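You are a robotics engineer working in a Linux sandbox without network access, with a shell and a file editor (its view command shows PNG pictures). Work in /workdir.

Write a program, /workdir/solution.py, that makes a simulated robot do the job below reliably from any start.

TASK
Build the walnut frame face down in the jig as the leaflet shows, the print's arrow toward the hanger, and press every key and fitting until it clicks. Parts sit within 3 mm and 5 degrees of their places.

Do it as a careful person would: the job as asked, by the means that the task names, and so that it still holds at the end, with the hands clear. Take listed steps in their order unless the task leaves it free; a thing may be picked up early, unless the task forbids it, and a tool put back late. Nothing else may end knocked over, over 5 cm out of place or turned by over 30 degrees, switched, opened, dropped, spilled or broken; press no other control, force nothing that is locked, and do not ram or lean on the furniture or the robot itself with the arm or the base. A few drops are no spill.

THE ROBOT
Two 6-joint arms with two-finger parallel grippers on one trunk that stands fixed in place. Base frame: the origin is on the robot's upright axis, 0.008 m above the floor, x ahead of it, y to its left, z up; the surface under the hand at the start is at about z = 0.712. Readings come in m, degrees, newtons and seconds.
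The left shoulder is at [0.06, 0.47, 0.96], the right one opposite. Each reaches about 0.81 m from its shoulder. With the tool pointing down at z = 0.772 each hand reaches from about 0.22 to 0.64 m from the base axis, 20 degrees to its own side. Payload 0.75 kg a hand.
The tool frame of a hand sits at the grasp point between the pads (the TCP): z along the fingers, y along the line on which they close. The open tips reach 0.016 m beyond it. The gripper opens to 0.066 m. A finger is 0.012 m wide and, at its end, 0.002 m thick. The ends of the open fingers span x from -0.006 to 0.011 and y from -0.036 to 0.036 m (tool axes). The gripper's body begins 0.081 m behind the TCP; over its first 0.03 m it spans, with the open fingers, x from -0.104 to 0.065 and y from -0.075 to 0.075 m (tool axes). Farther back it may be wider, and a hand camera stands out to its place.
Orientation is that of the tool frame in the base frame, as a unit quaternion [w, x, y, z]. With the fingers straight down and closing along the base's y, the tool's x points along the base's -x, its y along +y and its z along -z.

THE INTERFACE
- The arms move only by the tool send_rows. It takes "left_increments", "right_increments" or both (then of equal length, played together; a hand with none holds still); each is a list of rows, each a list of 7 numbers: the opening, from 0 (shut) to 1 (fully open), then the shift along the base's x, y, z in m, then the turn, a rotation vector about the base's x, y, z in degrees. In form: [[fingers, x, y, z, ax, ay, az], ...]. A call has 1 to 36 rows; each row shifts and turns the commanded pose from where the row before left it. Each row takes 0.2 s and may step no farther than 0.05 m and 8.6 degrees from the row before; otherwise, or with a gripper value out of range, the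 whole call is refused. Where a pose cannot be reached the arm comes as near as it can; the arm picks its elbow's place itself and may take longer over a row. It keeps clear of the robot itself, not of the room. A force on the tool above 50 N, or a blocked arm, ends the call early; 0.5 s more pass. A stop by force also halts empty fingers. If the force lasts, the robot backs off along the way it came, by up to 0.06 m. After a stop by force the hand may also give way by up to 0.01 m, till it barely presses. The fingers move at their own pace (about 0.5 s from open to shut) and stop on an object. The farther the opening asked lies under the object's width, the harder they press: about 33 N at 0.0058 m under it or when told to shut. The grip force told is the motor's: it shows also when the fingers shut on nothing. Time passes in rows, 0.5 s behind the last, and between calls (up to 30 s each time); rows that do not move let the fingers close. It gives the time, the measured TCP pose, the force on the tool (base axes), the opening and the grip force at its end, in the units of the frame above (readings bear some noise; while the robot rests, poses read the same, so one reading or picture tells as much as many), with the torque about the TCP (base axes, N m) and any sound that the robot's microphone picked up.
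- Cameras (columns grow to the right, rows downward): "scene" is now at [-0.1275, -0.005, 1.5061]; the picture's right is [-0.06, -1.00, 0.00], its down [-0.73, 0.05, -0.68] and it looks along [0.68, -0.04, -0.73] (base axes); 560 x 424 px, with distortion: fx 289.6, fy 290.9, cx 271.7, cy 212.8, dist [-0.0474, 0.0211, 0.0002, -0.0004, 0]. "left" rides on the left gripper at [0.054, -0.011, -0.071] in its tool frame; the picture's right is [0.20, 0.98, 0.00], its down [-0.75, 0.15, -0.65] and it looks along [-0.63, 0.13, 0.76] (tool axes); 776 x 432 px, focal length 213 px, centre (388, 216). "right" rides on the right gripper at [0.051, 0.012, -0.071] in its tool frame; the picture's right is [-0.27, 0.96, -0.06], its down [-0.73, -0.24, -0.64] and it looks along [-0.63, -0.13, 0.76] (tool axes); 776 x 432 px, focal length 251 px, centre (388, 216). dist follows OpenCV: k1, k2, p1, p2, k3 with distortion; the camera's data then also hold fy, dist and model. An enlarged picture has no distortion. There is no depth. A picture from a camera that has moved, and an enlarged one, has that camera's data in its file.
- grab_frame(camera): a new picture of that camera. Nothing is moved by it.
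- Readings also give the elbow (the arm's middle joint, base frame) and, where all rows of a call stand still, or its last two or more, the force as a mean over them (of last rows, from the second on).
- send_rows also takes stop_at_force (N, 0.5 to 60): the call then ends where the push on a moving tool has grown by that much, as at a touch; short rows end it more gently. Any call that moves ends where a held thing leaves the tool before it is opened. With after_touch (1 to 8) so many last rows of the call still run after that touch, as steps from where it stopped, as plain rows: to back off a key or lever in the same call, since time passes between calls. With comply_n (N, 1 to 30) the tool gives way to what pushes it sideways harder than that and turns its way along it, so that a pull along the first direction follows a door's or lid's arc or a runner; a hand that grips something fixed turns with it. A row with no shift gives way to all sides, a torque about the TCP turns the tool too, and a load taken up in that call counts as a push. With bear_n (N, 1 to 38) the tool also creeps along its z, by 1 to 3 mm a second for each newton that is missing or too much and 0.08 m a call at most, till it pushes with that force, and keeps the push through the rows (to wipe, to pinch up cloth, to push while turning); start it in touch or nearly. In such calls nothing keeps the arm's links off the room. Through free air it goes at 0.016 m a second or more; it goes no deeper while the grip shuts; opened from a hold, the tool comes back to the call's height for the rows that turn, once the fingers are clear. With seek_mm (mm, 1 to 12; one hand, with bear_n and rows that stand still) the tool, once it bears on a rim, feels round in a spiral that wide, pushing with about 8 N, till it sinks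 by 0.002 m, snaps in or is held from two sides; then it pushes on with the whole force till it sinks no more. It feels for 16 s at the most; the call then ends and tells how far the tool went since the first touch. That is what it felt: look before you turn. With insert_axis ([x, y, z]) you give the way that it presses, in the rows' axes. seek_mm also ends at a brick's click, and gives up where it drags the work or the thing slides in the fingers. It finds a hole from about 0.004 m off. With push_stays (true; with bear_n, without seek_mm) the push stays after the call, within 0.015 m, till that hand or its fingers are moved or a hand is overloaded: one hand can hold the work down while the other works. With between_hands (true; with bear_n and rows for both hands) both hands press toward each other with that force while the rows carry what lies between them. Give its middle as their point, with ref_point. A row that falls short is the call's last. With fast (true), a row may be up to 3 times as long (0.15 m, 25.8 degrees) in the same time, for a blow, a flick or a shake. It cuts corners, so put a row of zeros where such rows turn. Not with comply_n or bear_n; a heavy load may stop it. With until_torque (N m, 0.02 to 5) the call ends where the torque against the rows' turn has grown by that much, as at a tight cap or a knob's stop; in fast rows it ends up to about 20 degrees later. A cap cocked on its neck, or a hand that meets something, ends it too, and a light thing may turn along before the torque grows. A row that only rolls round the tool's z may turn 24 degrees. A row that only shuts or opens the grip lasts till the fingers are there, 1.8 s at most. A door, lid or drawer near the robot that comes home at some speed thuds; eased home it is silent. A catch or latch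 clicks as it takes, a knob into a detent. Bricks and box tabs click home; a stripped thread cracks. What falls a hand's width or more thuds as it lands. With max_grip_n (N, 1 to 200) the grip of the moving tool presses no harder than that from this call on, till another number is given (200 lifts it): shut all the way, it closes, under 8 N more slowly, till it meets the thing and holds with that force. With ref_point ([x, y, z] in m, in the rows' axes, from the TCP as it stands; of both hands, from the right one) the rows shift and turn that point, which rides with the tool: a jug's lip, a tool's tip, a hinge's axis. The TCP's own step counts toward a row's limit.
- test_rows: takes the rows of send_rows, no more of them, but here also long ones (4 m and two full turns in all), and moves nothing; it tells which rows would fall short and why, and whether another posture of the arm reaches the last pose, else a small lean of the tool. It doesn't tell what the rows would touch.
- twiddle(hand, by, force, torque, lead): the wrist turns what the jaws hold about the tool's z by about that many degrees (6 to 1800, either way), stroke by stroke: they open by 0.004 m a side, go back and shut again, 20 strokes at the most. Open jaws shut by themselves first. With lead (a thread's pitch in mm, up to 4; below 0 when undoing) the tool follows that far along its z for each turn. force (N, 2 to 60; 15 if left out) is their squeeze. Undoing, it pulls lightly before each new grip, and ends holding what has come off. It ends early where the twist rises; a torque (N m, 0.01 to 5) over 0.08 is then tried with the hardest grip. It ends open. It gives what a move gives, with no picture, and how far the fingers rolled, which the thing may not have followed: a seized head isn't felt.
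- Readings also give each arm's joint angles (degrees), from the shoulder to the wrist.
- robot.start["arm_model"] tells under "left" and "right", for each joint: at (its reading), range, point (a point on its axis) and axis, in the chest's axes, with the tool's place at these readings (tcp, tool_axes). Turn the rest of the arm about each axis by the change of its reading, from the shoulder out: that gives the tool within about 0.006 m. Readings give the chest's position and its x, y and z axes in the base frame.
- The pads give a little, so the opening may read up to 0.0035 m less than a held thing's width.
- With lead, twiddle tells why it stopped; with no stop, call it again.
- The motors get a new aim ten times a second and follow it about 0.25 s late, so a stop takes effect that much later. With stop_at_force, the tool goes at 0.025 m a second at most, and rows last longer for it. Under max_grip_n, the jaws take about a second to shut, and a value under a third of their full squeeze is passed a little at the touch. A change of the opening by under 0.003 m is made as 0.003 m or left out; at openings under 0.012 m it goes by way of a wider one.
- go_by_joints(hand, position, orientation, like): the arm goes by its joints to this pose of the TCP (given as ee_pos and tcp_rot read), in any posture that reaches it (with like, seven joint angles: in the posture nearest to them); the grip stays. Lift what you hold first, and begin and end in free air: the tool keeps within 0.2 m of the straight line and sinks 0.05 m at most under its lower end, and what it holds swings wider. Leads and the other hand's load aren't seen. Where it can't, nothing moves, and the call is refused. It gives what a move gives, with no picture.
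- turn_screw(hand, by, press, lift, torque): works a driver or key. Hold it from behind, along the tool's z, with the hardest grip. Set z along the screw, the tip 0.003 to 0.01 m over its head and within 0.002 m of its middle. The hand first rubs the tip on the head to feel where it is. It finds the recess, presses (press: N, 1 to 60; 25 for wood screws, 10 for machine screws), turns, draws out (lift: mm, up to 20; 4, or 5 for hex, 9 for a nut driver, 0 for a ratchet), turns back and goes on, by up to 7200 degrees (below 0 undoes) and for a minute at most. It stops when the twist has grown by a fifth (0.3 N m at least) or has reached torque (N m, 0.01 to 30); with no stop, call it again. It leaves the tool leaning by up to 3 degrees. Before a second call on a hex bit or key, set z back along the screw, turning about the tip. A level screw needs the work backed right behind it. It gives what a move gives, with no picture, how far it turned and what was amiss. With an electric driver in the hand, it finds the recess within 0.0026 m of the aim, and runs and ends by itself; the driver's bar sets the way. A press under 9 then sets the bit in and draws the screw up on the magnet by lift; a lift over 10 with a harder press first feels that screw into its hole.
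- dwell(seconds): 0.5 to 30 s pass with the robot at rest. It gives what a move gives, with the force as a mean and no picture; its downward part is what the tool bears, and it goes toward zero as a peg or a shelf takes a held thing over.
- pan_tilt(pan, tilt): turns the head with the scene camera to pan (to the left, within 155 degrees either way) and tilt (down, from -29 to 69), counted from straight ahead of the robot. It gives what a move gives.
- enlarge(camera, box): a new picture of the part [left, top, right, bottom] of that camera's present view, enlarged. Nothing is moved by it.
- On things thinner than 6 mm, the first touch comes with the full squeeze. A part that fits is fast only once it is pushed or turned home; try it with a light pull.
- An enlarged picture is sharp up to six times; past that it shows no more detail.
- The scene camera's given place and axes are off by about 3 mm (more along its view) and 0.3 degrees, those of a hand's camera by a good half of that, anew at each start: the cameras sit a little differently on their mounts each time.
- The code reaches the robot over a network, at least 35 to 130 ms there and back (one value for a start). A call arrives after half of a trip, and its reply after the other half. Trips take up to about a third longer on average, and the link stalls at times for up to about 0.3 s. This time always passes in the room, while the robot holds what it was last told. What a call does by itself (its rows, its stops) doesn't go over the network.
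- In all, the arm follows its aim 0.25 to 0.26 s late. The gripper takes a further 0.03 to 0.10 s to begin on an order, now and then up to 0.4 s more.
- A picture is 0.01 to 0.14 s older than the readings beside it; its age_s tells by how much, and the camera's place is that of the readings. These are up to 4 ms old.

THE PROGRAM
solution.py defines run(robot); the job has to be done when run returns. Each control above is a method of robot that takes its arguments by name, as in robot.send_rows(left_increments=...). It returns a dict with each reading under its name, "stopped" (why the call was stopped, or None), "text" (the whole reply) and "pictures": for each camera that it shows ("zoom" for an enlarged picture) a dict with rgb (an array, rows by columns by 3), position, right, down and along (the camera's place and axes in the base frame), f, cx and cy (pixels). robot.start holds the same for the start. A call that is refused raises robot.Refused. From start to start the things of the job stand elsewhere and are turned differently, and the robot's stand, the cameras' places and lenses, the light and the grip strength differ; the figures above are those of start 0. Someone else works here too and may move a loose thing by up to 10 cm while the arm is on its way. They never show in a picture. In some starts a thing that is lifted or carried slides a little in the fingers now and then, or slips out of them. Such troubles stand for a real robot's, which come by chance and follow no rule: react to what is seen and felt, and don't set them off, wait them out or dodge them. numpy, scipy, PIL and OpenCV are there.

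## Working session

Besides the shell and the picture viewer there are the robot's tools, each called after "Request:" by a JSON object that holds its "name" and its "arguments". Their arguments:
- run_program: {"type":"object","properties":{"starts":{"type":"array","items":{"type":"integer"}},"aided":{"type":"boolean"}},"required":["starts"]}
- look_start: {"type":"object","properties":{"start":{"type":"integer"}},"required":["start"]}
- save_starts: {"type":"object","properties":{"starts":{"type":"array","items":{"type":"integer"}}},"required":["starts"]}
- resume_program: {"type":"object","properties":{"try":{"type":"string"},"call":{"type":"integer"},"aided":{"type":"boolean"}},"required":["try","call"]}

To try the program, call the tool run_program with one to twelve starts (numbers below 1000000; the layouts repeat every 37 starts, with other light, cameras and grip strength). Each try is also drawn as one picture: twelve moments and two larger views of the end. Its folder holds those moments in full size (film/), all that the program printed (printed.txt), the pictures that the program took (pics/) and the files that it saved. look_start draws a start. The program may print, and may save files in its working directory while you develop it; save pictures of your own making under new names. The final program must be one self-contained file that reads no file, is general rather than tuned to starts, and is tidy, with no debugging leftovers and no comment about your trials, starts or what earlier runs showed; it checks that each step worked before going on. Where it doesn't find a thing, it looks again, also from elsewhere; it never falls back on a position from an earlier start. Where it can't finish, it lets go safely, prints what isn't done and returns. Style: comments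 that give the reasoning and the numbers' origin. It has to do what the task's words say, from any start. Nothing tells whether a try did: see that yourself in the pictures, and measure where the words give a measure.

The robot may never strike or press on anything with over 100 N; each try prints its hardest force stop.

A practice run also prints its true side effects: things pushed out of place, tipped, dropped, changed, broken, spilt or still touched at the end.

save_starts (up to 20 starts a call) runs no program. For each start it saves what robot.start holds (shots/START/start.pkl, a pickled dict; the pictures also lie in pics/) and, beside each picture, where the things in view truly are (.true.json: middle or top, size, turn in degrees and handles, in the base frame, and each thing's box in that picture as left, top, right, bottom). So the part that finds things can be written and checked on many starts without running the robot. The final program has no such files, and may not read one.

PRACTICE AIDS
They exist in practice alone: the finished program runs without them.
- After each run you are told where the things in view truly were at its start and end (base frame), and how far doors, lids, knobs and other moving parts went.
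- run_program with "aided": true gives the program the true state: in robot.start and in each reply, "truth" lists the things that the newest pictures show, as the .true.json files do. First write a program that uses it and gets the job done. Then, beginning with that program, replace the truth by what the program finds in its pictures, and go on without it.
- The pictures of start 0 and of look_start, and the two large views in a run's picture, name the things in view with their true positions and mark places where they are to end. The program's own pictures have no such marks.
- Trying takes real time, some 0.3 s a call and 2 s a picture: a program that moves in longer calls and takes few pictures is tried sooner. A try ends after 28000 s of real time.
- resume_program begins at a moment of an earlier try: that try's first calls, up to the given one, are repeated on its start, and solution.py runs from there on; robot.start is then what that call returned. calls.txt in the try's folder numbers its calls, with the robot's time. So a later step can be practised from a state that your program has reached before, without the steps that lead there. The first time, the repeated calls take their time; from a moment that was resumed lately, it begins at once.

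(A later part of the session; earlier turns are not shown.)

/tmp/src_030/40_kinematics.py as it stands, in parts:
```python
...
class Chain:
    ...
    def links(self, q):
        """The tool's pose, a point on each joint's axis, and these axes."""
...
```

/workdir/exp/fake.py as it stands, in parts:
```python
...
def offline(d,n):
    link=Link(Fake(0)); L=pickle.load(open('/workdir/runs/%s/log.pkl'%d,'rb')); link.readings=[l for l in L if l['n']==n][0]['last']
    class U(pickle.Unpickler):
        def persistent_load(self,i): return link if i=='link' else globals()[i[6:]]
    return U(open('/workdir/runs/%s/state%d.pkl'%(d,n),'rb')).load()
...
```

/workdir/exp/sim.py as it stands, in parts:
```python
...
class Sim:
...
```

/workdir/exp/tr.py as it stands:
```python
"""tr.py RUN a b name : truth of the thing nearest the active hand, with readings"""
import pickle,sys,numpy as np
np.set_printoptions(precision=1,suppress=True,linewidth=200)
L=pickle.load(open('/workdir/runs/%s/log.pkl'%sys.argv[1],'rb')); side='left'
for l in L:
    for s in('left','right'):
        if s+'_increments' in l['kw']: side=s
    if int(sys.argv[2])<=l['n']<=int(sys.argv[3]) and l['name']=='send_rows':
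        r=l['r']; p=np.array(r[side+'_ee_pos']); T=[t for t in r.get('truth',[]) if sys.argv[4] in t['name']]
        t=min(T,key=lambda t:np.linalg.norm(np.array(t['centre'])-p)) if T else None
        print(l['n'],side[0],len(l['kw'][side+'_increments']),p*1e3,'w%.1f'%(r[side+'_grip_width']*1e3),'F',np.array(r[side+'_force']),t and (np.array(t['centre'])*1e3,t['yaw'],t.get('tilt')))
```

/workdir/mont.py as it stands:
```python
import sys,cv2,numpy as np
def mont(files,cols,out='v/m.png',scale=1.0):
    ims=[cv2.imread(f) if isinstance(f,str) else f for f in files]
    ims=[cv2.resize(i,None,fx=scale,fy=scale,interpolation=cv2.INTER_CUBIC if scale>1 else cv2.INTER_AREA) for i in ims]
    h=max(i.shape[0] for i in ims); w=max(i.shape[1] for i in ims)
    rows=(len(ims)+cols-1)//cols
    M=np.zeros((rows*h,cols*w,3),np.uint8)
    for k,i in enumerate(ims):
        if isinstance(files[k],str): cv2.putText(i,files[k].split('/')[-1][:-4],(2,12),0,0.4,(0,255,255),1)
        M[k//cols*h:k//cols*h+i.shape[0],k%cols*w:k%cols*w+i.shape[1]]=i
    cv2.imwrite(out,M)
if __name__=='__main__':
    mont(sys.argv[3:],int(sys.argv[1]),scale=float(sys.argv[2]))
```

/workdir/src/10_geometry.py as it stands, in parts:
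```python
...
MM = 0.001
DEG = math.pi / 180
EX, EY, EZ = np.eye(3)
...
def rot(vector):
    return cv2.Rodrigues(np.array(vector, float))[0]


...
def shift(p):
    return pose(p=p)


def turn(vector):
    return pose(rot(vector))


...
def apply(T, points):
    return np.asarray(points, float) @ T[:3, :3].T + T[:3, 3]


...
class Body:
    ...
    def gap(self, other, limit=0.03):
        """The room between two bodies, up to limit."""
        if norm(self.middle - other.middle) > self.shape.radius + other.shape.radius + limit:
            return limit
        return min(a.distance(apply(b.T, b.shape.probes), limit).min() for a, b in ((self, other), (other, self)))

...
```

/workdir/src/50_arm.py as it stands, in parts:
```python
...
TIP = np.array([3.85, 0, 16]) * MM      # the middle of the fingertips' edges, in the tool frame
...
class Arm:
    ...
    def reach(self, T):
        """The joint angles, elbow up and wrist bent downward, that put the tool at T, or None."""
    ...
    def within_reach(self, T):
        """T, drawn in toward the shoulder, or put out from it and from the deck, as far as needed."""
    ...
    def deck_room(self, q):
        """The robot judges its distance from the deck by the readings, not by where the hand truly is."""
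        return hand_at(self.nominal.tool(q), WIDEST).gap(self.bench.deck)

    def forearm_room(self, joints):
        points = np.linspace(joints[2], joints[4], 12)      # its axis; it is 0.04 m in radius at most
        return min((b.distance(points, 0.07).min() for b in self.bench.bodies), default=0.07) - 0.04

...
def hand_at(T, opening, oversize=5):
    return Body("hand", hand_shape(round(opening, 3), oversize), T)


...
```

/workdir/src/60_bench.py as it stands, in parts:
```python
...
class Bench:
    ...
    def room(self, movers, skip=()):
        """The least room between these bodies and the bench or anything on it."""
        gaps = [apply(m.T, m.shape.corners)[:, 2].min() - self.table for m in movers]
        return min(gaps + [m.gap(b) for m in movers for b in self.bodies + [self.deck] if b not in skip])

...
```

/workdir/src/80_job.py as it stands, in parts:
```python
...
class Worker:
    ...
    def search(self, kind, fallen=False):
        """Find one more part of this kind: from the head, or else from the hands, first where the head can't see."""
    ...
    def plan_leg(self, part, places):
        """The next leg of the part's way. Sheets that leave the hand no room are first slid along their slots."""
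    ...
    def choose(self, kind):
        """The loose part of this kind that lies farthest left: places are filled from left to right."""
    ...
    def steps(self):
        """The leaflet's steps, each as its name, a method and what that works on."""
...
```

```bash
cd /workdir/exp && cat > f50.py <<'EOF'
from sim import *
w=offline('036_start62',172); S=Sim(w)
part=w.choose('key')
seat=[t for n,m,t in itertools.islice(w.steps(),6)][5]
started=shift(EZ * (seat.depth - 3 * MM))
slants = [(0, 0)] + list(itertools.product((6, 11), range(0, 360, 90)))
how,leave,arr=w.plan_leg(part,[(angle, seat.T @ started @ turn(rot(EZ * way * DEG) @ EX * angle * DEG)) for angle, way in slants])
arm=how.arm; print(how.grasp.label,how.cost,how.play,how.cramp, arm.reach(how.T)/DEG)
over = apply(part.T, part.shape.corners)[:, 2].max() - apply(how.T, TIP)[2]
T=arm.within_reach(shift(EZ * (over + 0.022)) @ how.T); print(T[:3,3],how.T[:3,3])
arm.opening=how.span + 0.012 + 2.5 * how.play; print(arm.opening,arm.width)
for h in (0,.02,.04,.06,.1,.15,.2,.3):
    try:
        P=arm.within_reach(shift(h*EZ)@T); q=arm.reach(P); TT,j,_=arm.chain.links(q)
        print(h,P[:3,3],(q/DEG).round(),arm.room(q),arm.deck_room(q),arm.forearm_room(j), min((hand_at(TT,arm.width).gap(b),b.kind) for b in w.bench.bodies))
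    except Trouble as e: print(h,e)
EOF
python3 f50.py
```

```text
(0, -34, 0, 8.5) 4.914489795918367 0.007 0 [ 42.11  32.73 125.84 149.4   12.89  18.77]
[ 0.48 -0.16  0.77] [ 0.37 -0.16  0.74]
0.04242809489266395 0.0655
0 [ 0.48 -0.16  0.77] [ 32.  36. 106.  64.  13.  97.] -0.01843479553614678 0.03 0.027445171129848046 (np.float64(-0.01843479553614678), 'mount')
0.02 [ 0.48 -0.16  0.79] [ 32.  34. 106.  55.  14. 106.] -0.019822995289467363 0.03 0.030000000000000006 (np.float64(-0.019822995289467363), 'pane')
0.04 [ 0.48 -0.16  0.81] [ 32.  31. 106.  47.  16. 114.] -0.006626784955553411 0.03 0.030000000000000006 (np.float64(-0.006626784955553411), 'print')
0.06 [ 0.48 -0.16  0.83] [ 32.  28. 106.  41.  18. 121.] -0.0044387545993192015 0.03 0.030000000000000006 (np.float64(-0.0044387545993192015), 'print')
0.1 [ 0.48 -0.16  0.87] [ 32.  23. 104.  31.  23. 131.] 0.004613907695705785 0.03 0.030000000000000006 (np.float64(0.004613907695705785), 'print')
0.15 [ 0.48 -0.16  0.92] [ 32.  18. 102.  24.  30. 140.] 0.03 0.03 0.030000000000000006 (np.float64(0.03), 'backing')
0.2 [ 0.48 -0.16  0.97] [ 32.  14.  97.  19.  38. 145.] 0.03 0.03 0.030000000000000006 (np.float64(0.03), 'backing')
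0.3 [ 0.48 -0.16  1.07] [ 32.  10.  83.  14.  55. 153.] 0.03 0.03 0.030000000000000006 (0.03, 'backing')
```

```bash
cd /workdir && cat src/60_bench.py
```

```text
# ---------------------------------------------------------------------------------------------
# The bench: what is known of it, and how things are found on it.
# ---------------------------------------------------------------------------------------------

LOOSE = {"long": 2, "short": 2, "hanger": 1, "key": 4, "button": 4, "buffer": 2}
SHEETS = ["pane", "mount", "print", "backing"]      # in the order of the leaflet's steps 4 to 7
ROUND = ("button", "buffer")
# How each material differs from the table's top, which cancels a camera's gain and colour cast:
# the ranges of log brightness, red - green and yellow - blue.
RANGES = {"table": ((-0.75, 0.3), (-0.06, 0.06), (-0.09, 0.09)),
          "ply": ((-0.15, 0.8), (0.15, 0.48), (0.2, 0.58)),
          "walnut": ((-0.85, 0.1), (0.22, 0.68), (0.08, 0.55)),
          "brass": ((-1.2, 1.0), (0.03, 0.65), (0.52, 2.5)),
          "black": ((-2.5, -0.3), (-0.02, 0.24), (-0.2, 0.12)),
          "white": ((0.15, 1.3), (-0.02, 0.24), (-0.2, 0.12))}
# For each kind: its material, and the height (mm) and outline by which it is sought from above.
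STAMPS = {"jig": ("ply", DIM["plate_z"], box((-120, 120), (-145, 145), (0,))[[0, 1, 3, 2], :2]),
          "leaflet": ("white", 0, [(0, -210), (12, -210), (12, 210), (0, 210)]),
          "long": ("walnut", 24, [(-114, 0), (114, 0), (90, 24), (-90, 24)]),
          "short": ("walnut", 24, [(-89, 0), (89, 0), (65, 24), (-65, 24)]),
          "hanger": ("brass", 9, [(-22, -6), (22, -6), (22, 6), (-22, 6)]),
          "key": ("brass", 7, lathe([(8, 0)])[:, :2]),
          "button": ("black", 6, lathe([(13, 0)])[:, :2]),
          "buffer": ("white", 12, lathe([(7, 0)])[:, :2])}
ENOUGH = 0.72       # the match that a part must reach; a corner of some larger thing can get two thirds
# The other faces that a part can fall on, as turns in degrees.
FACES = {"key": ((90, 0, 0), (0, 90, 0)), "button": ((90, 0, 0),), "buffer": ((90, 0, 0), (180, 0, 0)),
         "hanger": ((90, 0, 0), (-90, 0, 0), (180, 0, 0)), "long": (), "short": ()}
UPRIGHT = (0, 0, 0)


def resting(shape, face):
    """The pose in which a shape lies on this face, with its middle over the origin."""
    T = turn(np.radians(face))
    return shift(-np.r_[apply(T, shape.centre)[:2], apply(T, shape.corners)[:, 2].min()]) @ T


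def like(looks, material, table):
    low, high = np.array(RANGES[material]).T
    step = (looks - table) / (0.36, 1, 1)
    return ((step > low) & (step < high)).all(-1)


class Chart:
    """A view redrawn from straight above, true for things at one height."""

    def __init__(self, view, middle, half, z, cell=1.5 * MM):
        self.cell = cell
        x, y = np.meshgrid(*[np.arange(m - h, m + h, cell) for m, h in zip(middle, half)])
        self.points = np.dstack([x, y, np.full_like(x, z)])
        uv = np.clip(view.project(self.points), -1, 9999)
        self.seen = view.inside(uv)
        self.looks = opponent(cv2.blur(view.sample(uv), (3, 3)))

    def like(self, material, table):
        return (like(self.looks, material, table) & self.seen).astype(np.float32)

    def matches(self, likeness, outline, yaws, count):
        """Where the outline is filled and a band around it is not: (score, x, y, yaw), best first."""
        r = int(norm(outline).max() / self.cell) + 6
        best, turned = np.full(likeness.shape, -1.0), np.zeros(likeness.shape)
        for yaw in yaws:
            inside = np.zeros((2 * r + 1, 2 * r + 1), np.float32)
            corners = outline @ rot(EZ * yaw)[:2, :2].T / self.cell + r
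            cv2.fillPoly(inside, [np.round(corners * 16).astype(np.int32)], 1, shift=4)
            band = cv2.dilate(inside, np.ones((9, 9))) - cv2.dilate(inside, np.ones((3, 3)))
            score = cv2.filter2D(likeness, -1, inside / inside.sum() - 0.6 * band / band.sum(), borderType=cv2.BORDER_CONSTANT)
            turned[score > best] = yaw
            best = np.maximum(best, score)
        out = []
        while len(out) < count and best.max() > 0.25:
            at = np.unravel_index(best.argmax(), best.shape)
            out.append((best[at], *self.points[at][:2], turned[at]))
            cv2.circle(best, (int(at[1]), int(at[0])), int(0.013 / self.cell), -1, -1)
        return out


class Bench:
    def __init__(self):
        self.scale, self.table = 1.0, 0.72      # both only a first guess, until the arms have measured them
        self.bodies = []
        self.jig = self.rack = None
        self.snags = []     # where a hand stood when something went wrong
        # The robot's own deck, with the margin that test_rows shows the arms to keep from it.
        self.deck = Body("deck", Shape([Solid(box((0, 0.179), (-0.65, 0.65), (0.79, 0.85)), "unknown")], 0.01), np.eye(4))

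    def make(self, kind, T):
        return Body(kind, make_shape(kind, self.scale), T)

    def of(self, *kinds):
        return [b for b in self.bodies if b.kind in kinds]

    def mm(self, *values):
        """Kit millimetres in metres."""
        return np.array(values, float).squeeze() * self.scale * MM

    def room(self, movers, skip=()):
        """The least room between these bodies and the bench or anything on it."""
        gaps = [apply(m.T, m.shape.corners)[:, 2].min() - self.table for m in movers]
        return min(gaps + [m.gap(b) for m in movers for b in self.bodies + [self.deck] if b not in skip])

    def snagged(self, T):
        """A cost for a tool's pose that is like one that has failed, so that the next try comes from another side."""
        return sum(8 * math.exp(-norm(difference(T, P)[3:]) / (25 * DEG)) for P in self.snags if math.dist(T[:3, 3], P[:3, 3]) < 0.035)

    def on_table(self, points, margin=-0.005):
        """The table's near and right edges are 0.235 and 0.47 m from the jig's middle; the kit ends 0.52 m to its left."""
        local = apply(inv(self.jig.T), points)[..., :2]
        return ((local - margin > (-0.235, -0.47)) & (local < (0.33, 0.55))).all(-1)

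    def rescale(self, factor):
        """Make everything larger about the jig's middle."""
        origin = self.jig.T[:3, 3].copy()
        self.scale *= factor
        self.table = origin[2] + factor * (self.table - origin[2])
        for body in self.of("jig", "rack", *LOOSE, *SHEETS):
            body.T = shift((factor - 1) * (body.T[:3, 3] - origin)) @ body.T
            body.shape = make_shape(body.kind, self.scale)

    def table_look(self, view, others=()):
        """The colour of the bare table in this view."""
        chart = Chart(view, (0.47, 0), (0.22, 0.45), self.table, 0.01)
        bare = chart.seen.ravel() & (view.cast(self.bodies + list(others), view.project(chart.points.reshape(-1, 3)))[1] == TABLE)
        return np.median(chart.looks.reshape(-1, 3)[bare if bare.sum() > 10 else slice(None)], 0)

    def settle(self, view, body, reach, others, yaws, free, crowded=True):
        """Fit a body that lies within reach of its pose, trying these further yaws. Returns the match: a third of it
        for the edges that show, and two thirds for how the body stands out."""
        bodies = [b for b in self.bodies if b is not body] + [body, *others]
        middle, T0, tries = body.middle, body.T, []
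        pixels = view.f / norm(middle - view.camera[:3, 3])
        for yaw in yaws:
            body.T = shift(middle) @ turn(EZ * yaw * DEG) @ shift(-middle) @ T0
            moves = [slide(view, [Edges(view, body, bodies if crowded or others else [body])], reach * pixels, max(1, round(pixels * 0.7 * MM)))]
            if len(yaws) == 1:
                moves.append(standout(view, body, bodies, reach))
            tries += [(score, shift(view.on_plane(view.project(middle) + move, middle[2]) - middle) @ body.T) for move, score in moves]
        results = []
        for _, body.T in sorted(tries, key=lambda t: -t[0])[:3]:
            share, count = fit([view], bodies, [body], [([body], free)], (max(5, pixels * 3 * MM), max(3, pixels * 1.2 * MM), 3))[body]
            results.append(((share * count / (count + 3) + 2 * standout(view, body, bodies)[1]) / 3, body.T))
        match, body.T = max(results, key=lambda r: r[0])
        return match

    def overlaps(self, body):
        points = apply(body.T, np.r_[body.shape.points, [s.centre for s in body.shape.solids]])
        return any(b.distance(points).min() < -2.5 * MM or norm(b.middle - body.middle) < 9 * MM for b in self.bodies)

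    def shows(self, view, body, others):
        """Whether the body lies on the table, mostly in sight, and has its material's colour where nothing known has it."""
        points, material = apply(body.T, body.shape.centre + 0.75 * (body.shape.probes - body.shape.centre)), STAMPS[body.kind][0]
        uv = view.project(points)
        depth, known, _ = view.cast([b for b in self.bodies if b.kind != "pane"] + list(others), uv)
        seen = view.inside(uv) & (depth > view.cast([body], uv)[0])
        alike = like(opponent(view.sample(uv[None]))[0], material, self.table_look(view, others)) & (known != MATERIALS.index(material))
        return self.on_table(points).all() and seen.mean() > 0.45 and alike[seen].mean() > 0.3

    def floor(self, x, y):
        """The height that a fallen thing would lie at here: the highest top of a larger thing within 4 mm."""
        column = np.c_[np.tile((x, y), (110, 1)), self.table + np.arange(110) * 0.5 * MM]
        solid = np.min([b.distance(column) for b in self.of("jig", "rack", "long", "short", *SHEETS)], 0) < 4.25 * MM
        return (column[solid, 2] - 4 * MM).max(initial=self.table)

    def stamped(self, view, kind, level, others):
        """Where the kind's colour fills its outline, if it lies at this level: poses under its middle."""
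        material, height, outline = STAMPS[kind]
        middle, half = (view.T[:2, 3], (0.35, 0.35)) if view.hand else (apply(self.jig.T, (0.05, 0.04, 0))[:2], (0.36, 0.56))
        chart, centre = Chart(view, middle, half, level + self.mm(height)), make_shape(kind, self.scale).centre
        likeness = chart.like(material, self.table_look(view, others)) * self.on_table(chart.points)
        yaws = {"long": range(0, 360, 4), "short": range(0, 360, 4), "hanger": range(0, 180, 10)}.get(kind, (0,))
        for _, x, y, yaw in chart.matches(likeness, self.mm(*outline), np.radians(yaws), 60):
            point = apply(flat(x, y, level, yaw), centre)
            known = view.cast([b for b in self.bodies if b.kind != "pane"] + list(others), view.project([point]))[0][0]
            if known > apply(inv(view.camera), point)[2]:
                yield flat(*point[:2], level, yaw)

    def seek(self, view, kind, count, others=(), fallen=False):
        """Add up to count parts of a kind that show in the view and are not known yet; returns them.
        One that has fallen may lie on any face, and on top of other things."""
        spots, faces, free, scored = self.stamped(view, kind, self.table, others), [UPRIGHT], spread(4, 0.3, 0, 8), []
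        shape = make_shape(kind, self.scale)
        if fallen:
            spots = [T for level in np.arange(5) * 0.01 for T in self.stamped(view, kind, self.table + level, others)]
            spots = [shift(rise * EZ) @ T for T in spots for rise in [self.floor(*T[:2, 3]) - T[2, 3]] if abs(rise) < 6 * MM]
            faces, free = [UPRIGHT, *FACES[kind]], spread(4, 0.04 * shape.radius / MM, 4, 8)
        for T, face in itertools.product(spots, faces):
            if not any(score > 0.9 and b.distance([T[:3, 3]])[0] < 3 * MM for score, b in scored):
                step = 180 if kind in ("long", "short", "hanger") else 360 if kind in ROUND and face[0] != 90 else 15
                body = self.make(kind, T @ resting(shape, face))
                match = self.settle(view, body, 7 * MM, others, range(0, 180 if kind == "key" else 360, step), free, fallen)
                # One picture hardly tells a part's height, and most parts lie on the bare table.
                scored.append((match - 0.05 * (T[2, 3] > self.table + 3 * MM), body))
        found = []
        for score, body in sorted(scored, key=lambda s: -s[0]):
            # A short moulding fills 78 % of a long one's outline.
            if score > (0.8 if kind == "long" else ENOUGH) and len(found) < count and not self.overlaps(body) and self.shows(view, body, others):
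                self.bodies.append(body)
                found.append(body)
        return found

    def survey(self, view):
        """Find the jig, the leaflet, the rack with its sheets, and the loose parts in the scene's picture."""
        self.scale, self.bodies = 1.0, []
        table = self.table_look(view)

        def stamp(kind, middle, half, yaws, sizes, bare=0):
            material, height, outline = STAMPS[kind]
            chart = Chart(view, middle, half, self.table + height * MM, 3 * MM)
            likeness = chart.like(material, table) - bare * chart.like("table", table)
            found = sum((chart.matches(likeness, np.array(outline) * size * MM, np.radians(yaws), 1) for size in sizes), [])
            if not found:
                raise Trouble(f"the {kind} was not seen")
            return [flat(x, y, self.table + height * MM, yaw) for _, x, y, yaw in found]

        jigs = [self.make("jig", T) for T in stamp("jig", (0.5, 0), (0.3, 0.4), range(-30, 31, 3), (0.88, 0.94, 1, 1.06, 1.12))]
        shares = [fit([view], [jig], [jig], [([jig], spread(30, 50, 0, 3))], (30, 20, 12, 6, 3))[jig][0] for jig in jigs]
        if max(shares) < 0.6:
            raise Trouble("the jig's edges were not seen")
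        self.jig = jigs[np.argmax(shares)]
        # One picture can't tell a larger jig from a nearer one: set it on the table and scale it.
        eye, seen = view.camera[:3, 3], self.jig.T[:3, 3]
        self.scale = (eye[2] - self.table) / (eye[2] - seen[2] + DIM["plate_z"] * MM)
        self.jig = self.make("jig", pose(self.jig.T[:3, :3], eye + (seen - eye) * self.scale))
        # The leaflet is an A3 board that leans back by 30 degrees; its foot is a white strip behind bare table.
        wedge = np.r_[box((0, 0.15), (-0.21, 0.21), (0,)), box((0.15,), (-0.21, 0.21), (0.26,))]
        leaflet = stamp("leaflet", apply(self.jig.T, 0.2 * EX), (0.12, 0.35), range(-21, 22), (1,), 2)[0]
        self.bodies = [self.jig, Body("leaflet", Shape([Solid(wedge, "white")], 0.01), leaflet)]
        self.find_rack(view, table)
        # The next station's label dispenser is built onto the same bench as the jig. This block, 6 mm oversize and
        # with 0.03 m in front for the label, only serves to keep the hands off it.
        block = box((-0.076, 0.069), (0.523, 0.655), (-0.02, 0.063))
        self.bodies.append(Body("dispenser", Shape([Solid(block, "unknown")], 0.01), self.jig.T))
        for kind, count in LOOSE.items():
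            self.seek(view, kind, count)

    def sheet_in_slot(self, kind, aside=0.0, lean=3.2 * DEG):
        """A sheet on its long edge, leaning back against its rail; the backing's studs face the robot."""
        toward = -1 if kind == "backing" else 1
        foot = self.mm((SHEETS.index(kind) - 1.5) * DIM["slot"] - 0.5, 0, DIM["rack_z"]) + aside * EY
        upright = pose(np.c_[EZ, -toward * EY, toward * EX], self.mm(-1.5 * toward, 0, DIM["sheet_x"]))
        return self.make(kind, self.rack.T @ pose(rot(EY * lean), foot) @ upright)

    def hanging(self, kind, aside):
        """Places, with their costs, by which a sheet in the rack is gripped. Where the arm is too short to come
        down upright, it leans, and the sheet hinges between the fingertips."""
        upright, hinge = self.sheet_in_slot(kind, aside, 0).T, shift(self.mm(DIM["sheet_x"] - BITE, 0, DIM["sheet_z"] / 2))
        axis = upright[:3, :3].T @ self.rack.T[:3, 1]
        return [(lean / 2.5, upright @ hinge @ turn(-axis * lean * DEG) @ inv(hinge)) for lean in range(0, 25, 3)]

    def find_rack(self, view, table):
        """The rack is found by its front rail, which stands clear, and then fitted together with its sheets."""
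        chart = Chart(view, (0.5, 0), (0.3, 0.55), self.table + self.mm(12), 3 * MM)
        likeness = chart.like("ply", table) * (self.jig.distance(chart.points.reshape(-1, 3)) > 0.015).reshape(chart.seen.shape)
        tries = []
        for _, x, y, yaw in chart.matches(likeness, self.mm((-8, -75), (8, -75), (8, 75), (-8, 75)), [yaw_of(self.jig.T)], 6):
            self.rack = self.make("rack", flat(x, y, self.table, yaw) @ shift(self.mm(66, 0, 0)))
            group = [self.rack] + [self.sheet_in_slot(kind) for kind in SHEETS]
            move, middle = slide(view, [Edges(view, b, group) for b in group], 30)[0], self.rack.middle
            for body in group:
                body.T = shift(view.on_plane(view.project(middle) + move, middle[2]) - middle) @ body.T
            match = fit([view], self.bodies + group, group, [(group, spread(5, 0.5, 0, 1))], (10, 4, 3))
            tries.append((np.mean([share for share, _ in match.values()]), group))
        match, group = max(tries, key=lambda t: t[0], default=(0, None))
        if match < 0.5:
            raise Trouble("the rack with its four sheets was not seen")
        self.rack = group[0]
        self.bodies += group

    def sides(self):
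        """Where the mouldings belong, going round: far, left, near, right."""
        return [self.jig.T @ turn(EZ * k * 90 * DEG) @ flat(self.mm(DIM["long" if k % 2 else "short"] / 2), 0, 0, 90 * DEG) for k in range(4)]
```

```bash
cd /workdir && awk '/^\[(6[6-9][0-9]|7[0-5][0-9]) /' runs/036_start74/out.txt | grep -v " look " | cut -c1-170 | head -70
```

```text
[664 1221s]  lower 2 [-0.1  0.2  0.3  0.1 -0.   0. ] [ 1.2 -1.7  1.3]
[665 1222s]  width 13.9 of 15.8 24.1
[667 1228s]   hold 0.88 0 [-1.04  0.23  1.58  0.47  0.34  0.11]
[672 1232s]  lower 3 [ 0.3  0.3  0.2 -0.1  0.   0. ] [-5.7  4.4  0.7]
[677 1236s]   IN 0 [ 0.82  0.25  0.71  0.16 -0.2   0.17] [-0.7 -0.1  2.9]
[680 1245s]   IN 1.5 [ 0.97  0.37  0.44  0.23 -0.33  0.36] [ 3.4 -1.6  8.3]
[683 1253s]   IN 2.5 [ 1.2   0.5   0.52  0.16 -0.37  0.47] [ 2.1 -1.8  7.8]
[686 1262s]   IN 3.5 [ 1.04  0.43  0.48 -0.23 -0.28  0.29] [ 1.9 -1.2  7.4]
[690 1268s]   tries [0.02 0.02 0.03 0.03 0.03] 0.38 buffer
[690 1268s]   AT [-0.65 -0.24  1.7 ] 1.8195178384747352
[690 1268s] TROUBLE the buffer is not in its seat
[694 1274s]   tries [0.01 0.04 0.02 0.02 0.02] 0.18 buffer
[694 1274s]   AT [-0.11 -0.16 -1.06] 0.7607479227071461
[698 1291s] AGAIN [(array([459.06,  -7.43, 771.49]), 92.30104913447474)]
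[707 1318s] take buffer left (0, 135, 1) [459.  -7. 771.]
[711 1331s]  lower 1 [-0.6  1.3 -1.   0.   0.1 -0.1] [-0.1 -0.2  1.3]
[712 1334s]  width 13.6 of 15.8 23.8
[714 1346s]   hold 0.43 280 [-0.28  0.05  0.79  0.1  -0.09  0.09]
[716 1349s] take buffer left (0, -40, 0, 5) [341. 190. 728.]
[722 1358s]  lower 1 [ 0.2 -0.6 -0.1 -0.3  0.  -0.1] [-5.2  2.1  3.3]
[723 1359s]  width 13.3 of 15.8 23.9
[725 1368s]   hold 0.53 280 [-0.76 -0.02  1.64  0.19 -1.85  0.08]
[729 1374s]  lower 2 [ 0.3  0.7  0.4  0.3 -0.1 -0.1] [ 1.3 -2.   0.4]
[734 1379s]   IN 0 [ 0.08  0.88  3.4   2.43  0.47 -0.58] [-3.2  2.4 11.4]
[737 1388s]   IN 1.5 [ 0.35  1.79  3.29  5.54  1.41 -1.06] [0.  0.7 8.1]
[740 1397s]   IN 2.5 [ 0.3   2.14  2.8   9.09  2.53 -1.62] [-0.6  0.9  8.5]
[743 1406s]   IN 3.5 [ 0.17  1.25  2.86 11.22  3.38 -2.02] [-2.9  7.1  7.1]
[746 1415s]   IN 2 [ 0.26  0.98  2.79 12.37  3.48 -2.46] [-1.7  2.1  8.1]
[749 1424s]   IN 3 [-0.23 -0.37  2.87 13.28  3.65 -2.7 ] [-3.4  4.7  6.3]
[752 1435s]   IN 4.5 [-1.01 -0.88  2.52 14.02  3.29 -3.34] [ 1.4 -3.5  4.6]
[752 1435s] TROUBLE the buffer did not go into its seat
[757 1455s]   hold 0.51 280 [-1.67  0.09 -0.27 -1.33 16.34 -0.29]
```

```bash
cd /workdir && cat src/20_shapes.py | sed -n 1,159p | grep -n -i -E "buffer|stud|DIM = " ; ls runs/036_start74 | grep -E "^s0(6[6-9]|7[0-3])" | tr '\n' ' '; python3 exp/tr.py 036_start74 664 735 "wall buffer" | cut -c1-160 | head -50
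```

```text
14:DIM = dict(plate_x=120, plate_y=145, plate_z=17.6, stop_x=90.2, stop_y=115.2, stop_w=12.7, stop_l=40, stop_z=12,
16:           notch_d=7.9, stud_at=17, stud_r=2.2, stud_z=8, key_l=6.8, key_a=2.5, key_b=4.4, key_z=14,
17:           button_r=12, button_z=12, button_c=1.5, buffer_r=7.5, buffer_t=5, buffer_m=11, buffer_z=13.5,
19:           sheet_x=64, sheet_y=89, sheet_z=3, pane_z=2.5, window_x=43, window_y=68, hanger_x=30, buffer_x=-34, buffer_y=59,
37:def stud(x, y, z, height):
39:    return lathe([(D["stud_r"], z), (D["stud_r"], z + height - 2.5), (1.2, z + height)], x, y, 16), "steel"
70:    return pieces + [stud(0, D["stud_at"], D["height"], D["stud_z"])]
104:        spots = (D["hanger_x"], D["boss_at"]), (D["buffer_x"], D["buffer_y"])
105:        pieces += [stud(a, s * b, z[1], 6) for a, b in spots for s in (1, -1)]
127:        "buffer": lambda: ([(lathe([(D["buffer_r"], 0), (D["buffer_r"], D["buffer_m"]), (D["buffer_t"], D["buffer_z"])]), "white")], 1.5),
s0661_186.jpg s0669_187.jpg s0669_188.jpg s0674_189.jpg s0674_190.jpg s0677_191.jpg s0677_192.jpg s0680_193.jpg s0680_194.jpg s0683_195.jpg s0683_196.jpg s0686_197.jpg s0686_198.jpg s0690_199.jpg s0690_200.jpg s0694_201.jpg s0694_202.jpg s0698_203.jpg s0698_204.jpg s0709_205.jpg s0720_206.jpg s0727_207.jpg s0727_208.jpg s0731_209.jpg s0731_210.jpg s0734_211.jpg s0734_212.jpg s0737_213.jpg s0737_214.jpg 664 l 2 [398.4 269.4 737.9] w30.0 F [ 1.2 -1.7  1.3] None
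665 l 3 [398.3 269.7 738. ] w13.9 F [ 1.9 -2.  -0.3] None
666 l 23 [450.6  58.1 798.1] w13.9 F [ 1.1 -1.2  2.1] None
670 l 2 [449.1  60.7 788.7] w13.9 F [-5.   5.2  1.1] None
671 l 2 [448.8  59.3 789.8] w13.9 F [-5.5  4.3  0.7] None
672 l 2 [449.8  58.4 790.9] w13.9 F [-5.7  4.4  0.7] None
675 l 3 [450.5  57.8 786.5] w13.9 F [-0.7 -0.1  2.9] None
678 l 9 [450.9  57.7 786.1] w13.9 F [ 3.4 -1.6  8.3] None
681 l 9 [450.7  57.5 786.1] w13.9 F [ 2.1 -1.8  7.8] None
684 l 9 [450.4  58.  786.3] w13.9 F [ 1.9 -1.2  7.4] None
687 l 3 [448.5  59.9 781.9] w24.9 F [ 1.4 -0.1  1.8] None
688 l 4 [447.5  60.9 800.7] w24.9 F [-0.7  1.4 -3.1] None
691 l 4 [446.7  61.8 829.2] w24.9 F [-0.8  1.  -2.9] None
692 l 26 [450.9  49.  815.1] w30.0 F [ 2.7 -1.   1.5] None
699 l 30 [ 265.5  577.9 1016. ] w65.9 F [ 0.3 -0.7  2.7] None
708 l 27 [476.   21.7 806.9] w44.9 F [-2.3  2.3  2.5] None
710 l 2 [477.4  19.5 796.9] w30.0 F [ 0.5 -0.5  1.8] None
711 l 3 [477.9  19.6 781. ] w30.0 F [-0.1 -0.2  1.3] None
712 l 3 [478.5  19.5 781. ] w13.6 F [ 1.5 -1.   3.4] None
713 l 30 [342.9 215.6 747.2] w13.6 F [-2.5  4.   2.5] None
715 l 3 [342.3 216.5 732.2] w13.7 F [-5.7  6.1  8.2] (array([306., 159., 719.]), -14.0, 0)
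716 l 3 [342.6 215.4 729.8] w24.6 F [-1.7  3.9  2.1] (array([306., 159., 719.]), -14.0, 0)
717 l 4 [341.8 214.  755.5] w24.6 F [ 3.  -3.1 -3.4] (array([306., 159., 719.]), -14.0, 0)
718 l 36 [372.7 203.3 804.3] w45.6 F [-4.1  1.4  1.2] (array([306., 159., 719.]), -14.0, 0)
719 l 2 [374.2 203.6 778.8] w45.6 F [-4.4  1.6  2.4] (array([306., 159., 719.]), -14.0, 0)
721 l 2 [376.5 204.3 765.1] w29.7 F [-4.9  1.1  2.9] (array([306., 159., 719.]), -14.0, 0)
722 l 3 [375.5 204.3 748.6] w29.7 F [-5.2  2.1  3.3] (array([306., 159., 719.]), -14.0, 0)
723 l 3 [376.1 203.9 748.2] w13.3 F [-2.6  0.6  2.3] (array([306., 159., 719.]), -14.0, 0)
724 l 23 [437.6  64.2 781.2] w13.2 F [-3.4  7.1  1.9] (array([306., 159., 719.]), -14.0, 0)
728 l 2 [437.4  62.3 775.8] w13.2 F [ 2.1 -2.1  0.9] None
729 l 2 [437.4  63.3 774.9] w13.2 F [ 1.3 -2.   0.4] None
732 l 3 [438.4  62.4 773.5] w13.2 F [-3.2  2.4 11.4] None
735 l 10 [438.3  61.9 773.7] w13.2 F [0.  0.7 8.1] None
```

```bash
cd /workdir && d=runs/036_start74; python3 mont.py 3 0.62 $d/s0674_190.jpg $d/s0677_192.jpg $d/s0680_194.jpg $d/s0686_198.jpg $d/s0690_200.jpg $d/s0709_205.jpg $d/s0720_206.jpg $d/s0731_210.jpg $d/s0661_186.jpg
```

```text
(no output)
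```

View /workdir/v/m.png

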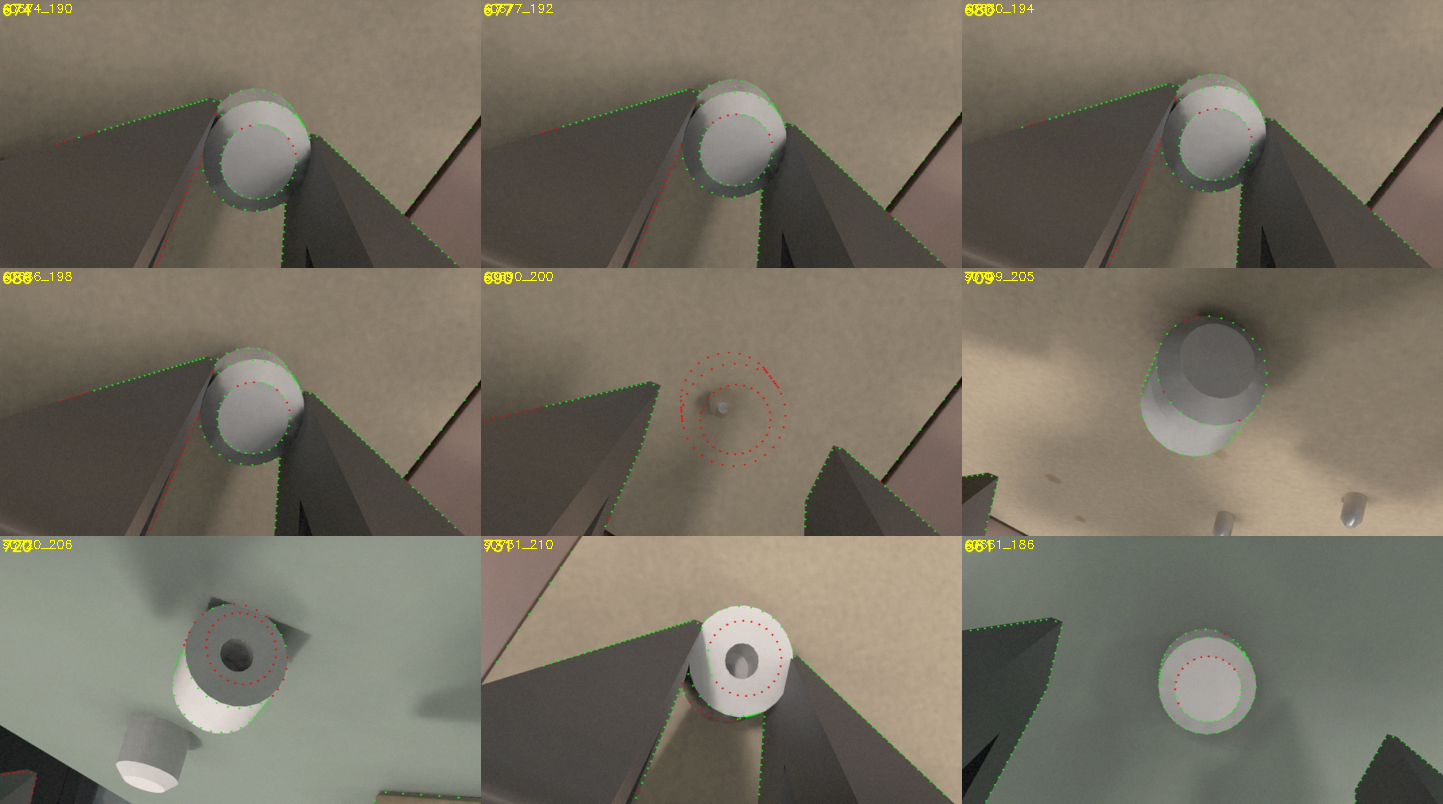

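```bash
cd /workdir && cat > exp/f51.py <<'EOF'
import re,sys,glob
import numpy as np
rows={}
for d in sys.argv[1:]:
    seq=[];kind=None;lab=''
    for l in open(d+'/out.txt'):
        m=re.search(r'\] take (\w+) (\w+) (\(.*?\))',l)
        if m: kind=m[1]; lab=m[2][0]+m[3]; seq=[]
        m=re.search(r'\[(\d+) .*  IN ([\d.]+) \[(.*?)\] \[(.*?)\]',l)
        if m: seq.append((float(m[2]),np.array(m[3].split(),float),np.array(m[4].split(),float),m[1]))
        m=re.search(r'  AT \[(.*?)\]',l)
        if (m or 'did not go' in l) and seq:
            rows.setdefault(kind,[]).append((d[5:],lab,seq,np.array(m[1].split(),float) if m else None)); seq=[]
for k,R in rows.items():
    print('==',k,len(R),'tries',np.bincount([len(r[2]) for r in R]))
    z=np.array([r[2][-1][1][2] for r in R]); print('final z pct',np.percentile(z,[5,25,50,75,90,95]).round(1))
    for d,lab,seq,at in R:
        if len(seq)>2: print(d,seq[0][3],lab,' '.join('%.1f'%s[1][2] for s in seq),'| xy',seq[0][1][:2],seq[-1][1][:2],'tilt',seq[0][1][3:5].round(),seq[-1][1][3:5].round(),'AT',None if at is None else at.round(1))
EOF
python3 exp/f51.py runs/033_start* runs/036_start* | cut -c1-190
```

```text
== key 48 tries [ 0  3 33  4  2  1  0  5]
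final z pct [-4.3 -2.3 -1.7 -0.8 -0.3  2.4]
033_start80 375 r(0, 34, 0, 8.5) 4.7 4.5 4.0 3.4 3.3 3.4 3.3 | xy [ 2.52 -0.5 ] [0.96 2.37] tilt [-0. -1.] [2. 2.] AT None
033_start80 425 r(0, 34, 0, 8.5) 4.1 3.8 3.8 3.8 4.0 3.8 3.7 | xy [-1.09 -0.97] [ 0.67 -0.66] tilt [-0. -0.] [ 1. -0.] AT None
033_start80 477 r(0, 27, 0, 8.5) 3.8 4.3 3.8 3.7 3.5 3.6 3.9 | xy [-0.43  0.05] [ 0.44 -0.53] tilt [-0.  1.] [1. 2.] AT None
036_start120 283 r(0, 0, 0, 8.5) 2.3 2.1 2.0 2.0 1.9 1.9 -1.0 | xy [1.81 2.05] [ 1.   -0.43] tilt [1. 0.] [ 0. -0.] AT [-0.1  0.   1.2]
036_start51 198 l(0, -34, 0, 8.5) 1.4 1.4 -2.8 | xy [-0.43 -0.43] [0.13 0.87] tilt [-1. -0.] [ 1. -1.] AT [0.3 0.6 1.6]
036_start51 228 r(0, 0, 0, 8.5) 2.3 2.7 2.3 2.0 2.5 2.5 -0.8 | xy [-1.7  -0.12] [-0.86 -0.54] tilt [0. 1.] [-0.  3.] AT [-0.   0.2  1. ]
036_start51 277 r(0, 19, 0, 8.5) 2.9 2.9 2.9 2.4 -1.4 | xy [ 1.98 -1.21] [-1.26 -0.  ] tilt [-0. -1.] [-1.  1.] AT [-0.4  0.   1.7]
036_start74 207 l(0, 19, 0, 8.5) 2.7 2.7 2.6 -0.3 | xy [-0.94  1.08] [0.4  0.01] tilt [0. 0.] [ 1. -1.] AT [0.2 0.2 1.5]
036_start74 289 r(0, 0, 0, 8.5) 1.6 0.3 -0.9 | xy [-0.12 -0.04] [-0.42  0.08] tilt [0. 1.] [0. 2.] AT [-0.2  0.1  1.5]
036_start82 218 l(0, 27, 0, 8.5) 2.7 2.7 -3.3 | xy [-0.92  0.82] [ 0.23 -0.1 ] tilt [0. 0.] [-0.  0.] AT [0.4 0.  1.3]
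036_start82 270 r(0, 19, 0, 8.5) 2.4 0.6 -1.8 | xy [0.62 1.1 ] [-0.82  0.19] tilt [-0. -0.] [-0. -0.] AT [-0.5 -0.1  1.6]
036_start82 300 r(0, -34, 0, 8.5) 2.2 1.4 1.4 0.8 | xy [ 0.39 -0.09] [-0.04 -0.06] tilt [0. 0.] [0. 1.] AT [-0.4  0.   1.8]
== button 47 tries [ 0  9 29  3  1  1  0  4]
final z pct [-4.6 -3.4 -2.9 -2.1 -1.6  1. ]
033_start96 706 r(0, 27, 0, 5) 4.1 4.1 4.2 4.1 4.0 3.8 4.0 | xy [0.05 1.79] [-0.19 -0.73] tilt [1. 1.] [-0. -1.] AT None
036_start117 631 r(0, 19, 0, 5) 3.7 3.4 4.0 3.3 4.1 3.6 1.9 | xy [0.5 0.1] [1.06 0.32] tilt [ 0. -0.] [-5.  9.] AT None
036_start48 470 l(0, -10, 0, 5) 2.9 1.8 1.9 1.9 2.7 1.8 -3.5 | xy [-3.1   0.63] [ 0.52 -0.41] tilt [ 0. -0.] [-2. -3.] AT [ 0.6 -0.3  0.8]
036_start48 527 r(0, 19, 0, 5) 3.1 1.0 -3.8 | xy [-0.43  1.39] [2.8  0.61] tilt [-0.  1.] [-1.  0.] AT [ 0.8  1.  -2. ]
036_start51 578 r(0, -27, 0, 5) 4.0 3.8 3.9 4.0 4.0 4.1 4.0 | xy [ 0.04 -1.52] [-0.74 -1.96] tilt [0. 0.] [1. 1.] AT None
036_start51 676 r(0, -40, 0, 5) 3.0 3.1 3.2 -5.0 | xy [2.59 0.69] [ 0.1  -0.07] tilt [-1. -0.] [-0.  1.] AT [ 0.8 -0.6  0.2]
036_start53 637 r(0, 19, 0, 5) 4.1 2.2 -4.7 | xy [3.59 1.98] [-1.97  0.36] tilt [ 1. -1.] [ 0. -1.] AT [-1.6  0.1  1.6]
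036_start54 593 r(0, 27, 0, 5) 4.6 4.5 4.5 1.2 -2.8 | xy [0.66 0.51] [-1.5  -0.18] tilt [ 1. -0.] [0. 0.] AT [ 0.2 -0.   1.4]
036_start76 595 r(0, 19, 0, 5) 3.2 2.7 -3.2 | xy [2.23 1.14] [-1.13  0.29] tilt [ 0. -0.] [-1.  0.] AT [-0.5  0.8 -0.8]
== buffer 28 tries [ 0  0 17  1  2  0  1  7]
final z pct [-2.2 -1.5 -1.   1.   4.8  4.9]
036_start135 827 r(0, 10, 0, 5) 3.4 3.2 3.3 3.7 1.3 -1.3 | xy [-0.91  0.31] [ 0.85 -0.09] tilt [0. 0.] [ 0. -1.] AT [ 0.8 -0.2  1.7]
036_start51 762 l(0, -19, 0, 5) 3.0 3.0 2.9 2.8 3.0 3.0 2.8 | xy [ 0.91 -1.69] [1.96 0.64] tilt [ 0. -1.] [ 0. -1.] AT None
036_start51 852 r(0, -19, 0, 5) 2.8 2.9 -1.8 | xy [-1.69  0.57] [ 1.4  -0.58] tilt [-0.  0.] [-1. -1.] AT [ 1.2 -0.6  1.2]
036_start74 677 l(0, -19, 0, 5) 0.7 0.4 0.5 0.5 | xy [0.82 0.25] [1.04 0.43] tilt [ 0. -0.] [-0. -0.] AT [-0.6 -0.2  1.7]
036_start74 734 l(0, -40, 0, 5) 3.4 3.3 2.8 2.9 2.8 2.9 2.5 | xy [0.08 0.88] [-1.01 -0.88] tilt [2. 0.] [14.  3.] AT None
036_start74 786 l(0, 10, 0, 5) 4.4 4.5 4.8 5.1 5.2 5.2 5.0 | xy [-0.89  0.8 ] [0.39 0.08] tilt [ 0. -1.] [-1. -1.] AT None
036_start74 838 l(0, 10, 0, 5) 4.6 4.8 4.7 4.7 4.6 4.7 4.8 | xy [ 0.16 -0.25] [-0.74  1.  ] tilt [ 1. -0.] [-1.  1.] AT None
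036_start74 888 l(0, 10, 0, 5) 4.6 4.7 4.5 4.5 4.7 4.6 4.8 | xy [-0.41  0.7 ] [-1.12 -0.95] tilt [ 0. -1.] [-0. -1.] AT None
036_start74 941 l(0, -19, 0, 5) 3.6 3.5 3.8 3.9 3.9 3.9 3.7 | xy [-0.54 -0.59] [-0.74 -0.44] tilt [-0. -1.] [-0.  1.] AT None
036_start74 1021 r(0, -34, 0, 5) 4.8 4.9 5.4 5.4 5.4 5.3 5.1 | xy [-0.8  -0.03] [-0.6  0.1] tilt [0. 1.] [-3.  2.] AT None
036_start82 731 r(0, 19, 0, 5) 3.7 3.6 3.6 -0.6 | xy [-2.38  0.64] [-0.12 -1.26] tilt [0. 1.] [-1. -1.] AT [-0.7 -0.7  2.1]
== hanger 10 tries [0 3 5 1 1]
final z pct [-5.9 -4.5 -3.7 -2.8 -2.3 -2.3]
036_start76 724 l(180, -10, 0, 5) 0.3 0.1 -6.7 | xy [0.97 1.12] [-2.45 -2.48] tilt [-0. -0.] [-1.  1.] AT [-1.4 -1.4 -3.1]
036_start82 833 r(0, -27, 0, 5) 1.9 1.4 1.4 -4.6 | xy [-0.34  0.65] [ 0.27 -1.73] tilt [ 0. -0.] [-2. -2.] AT [-0.  -1.6 -1.1]
```

```bash
cd /workdir && cat exp/e18.py | head -20; grep -n "STEP" runs/036_start51/out.txt | sed -n 19,34p; sed -n 108,135p src/20_shapes.py
```

```text
def go(robot):
    """empty-seat scores"""
    import glob
    t=robot.start['time_s']
    for d in glob.glob('/workdir/runs/033_*'):
        for l in pickle.load(open(d+'/log.pkl','rb')):
            if os.path.exists(d+'/state%d.pkl'%l['n']) and norm(np.array(l['last']['left_ee_pos'])-robot.start['left_ee_pos'])+norm(np.array(l['last']['right_ee_pos'])-robot.start['right_ee_pos'])<0.002: st=(os.path.basename(d),l['n'])
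    w=load_state(robot,*st); B=w.bench
    seats=[key_seat(B,w.frame[k],w.frame[(k+1)%4]) for k in range(4)] if len(w.mounted)==4 else [button_seat(B,m) for m in w.frame.values()]+backing_seats(B,*B.of('backing'))
    for seat in seats:
        p=B.make(seat.kind,seat.T@shift(seat.depth*EZ)); B.bodies.append(p); note('EMPTY',seat.kind,w.seen_at(seat,w.hover(p)[0],p)); B.bodies.remove(p)
    w.withdraw()
280:[459 972s] STEP 18 laying the backing
297:[495 1065s] STEP 19 bedding the backing
309:[524 1146s] STEP 20 setting the buttons on
324:[544 1173s] STEP 21 pressing the buttons
338:[558 1195s] STEP 22 setting the buttons on
379:[641 1332s] STEP 23 pressing the buttons
394:[657 1363s] STEP 24 setting the buttons on
415:[689 1416s] STEP 25 pressing the buttons
429:[704 1442s] STEP 26 setting the buttons on
446:[730 1485s] STEP 27 pressing the buttons
460:[745 1505s] STEP 28 setting the buffers on
501:[819 1656s] STEP 29 pressing the buffers
513:[832 1674s] STEP 30 setting the buffers on
532:[862 1730s] STEP 31 pressing the buffers
546:[876 1754s] STEP 32 setting the hangers on
570:[906 1807s] STEP 33 pressing the hangers

def rack_pieces():
    """A base with a pair of rails for each of four slots. Origin in the middle of its bottom."""
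    D = DIM
    y = (-D["rack_y"], D["rack_y"])
    rails = [box(k * D["slot"] + s * np.array([D["rail_in"], D["rail_out"]]), y, (D["rack_z"], D["rail_z"]))
             for k in (-1.5, -0.5, 0.5, 1.5) for s in (1, -1)]
    return [(p, "ply") for p in [box((-D["rack_x"], D["rack_x"]), y, (0, D["rack_z"]))] + rails]


@functools.lru_cache(maxsize=None)
def make_shape(kind, scale):
    D = DIM
    pieces, spacing = {
        "jig": lambda: (jig_pieces(), 4),
        "long": lambda: (moulding_pieces(D["long"]), 2.5),
        "short": lambda: (moulding_pieces(D["short"]), 2.5),
        "key": lambda: (key_pieces(), 1),
        "button": lambda: (button_pieces(), 2),
        "buffer": lambda: ([(lathe([(D["buffer_r"], 0), (D["buffer_r"], D["buffer_m"]), (D["buffer_t"], D["buffer_z"])]), "white")], 1.5),
        "hanger": lambda: (hanger_pieces(), 1.5),
        "rack": lambda: (rack_pieces(), 5),
    }.get(kind, lambda: (sheet_pieces(kind), 3))()
    return Shape([Solid(p * scale * MM, m) for p, m in pieces], spacing * scale * MM)


@functools.lru_cache(maxsize=None)
def finger_shape(opening):
```

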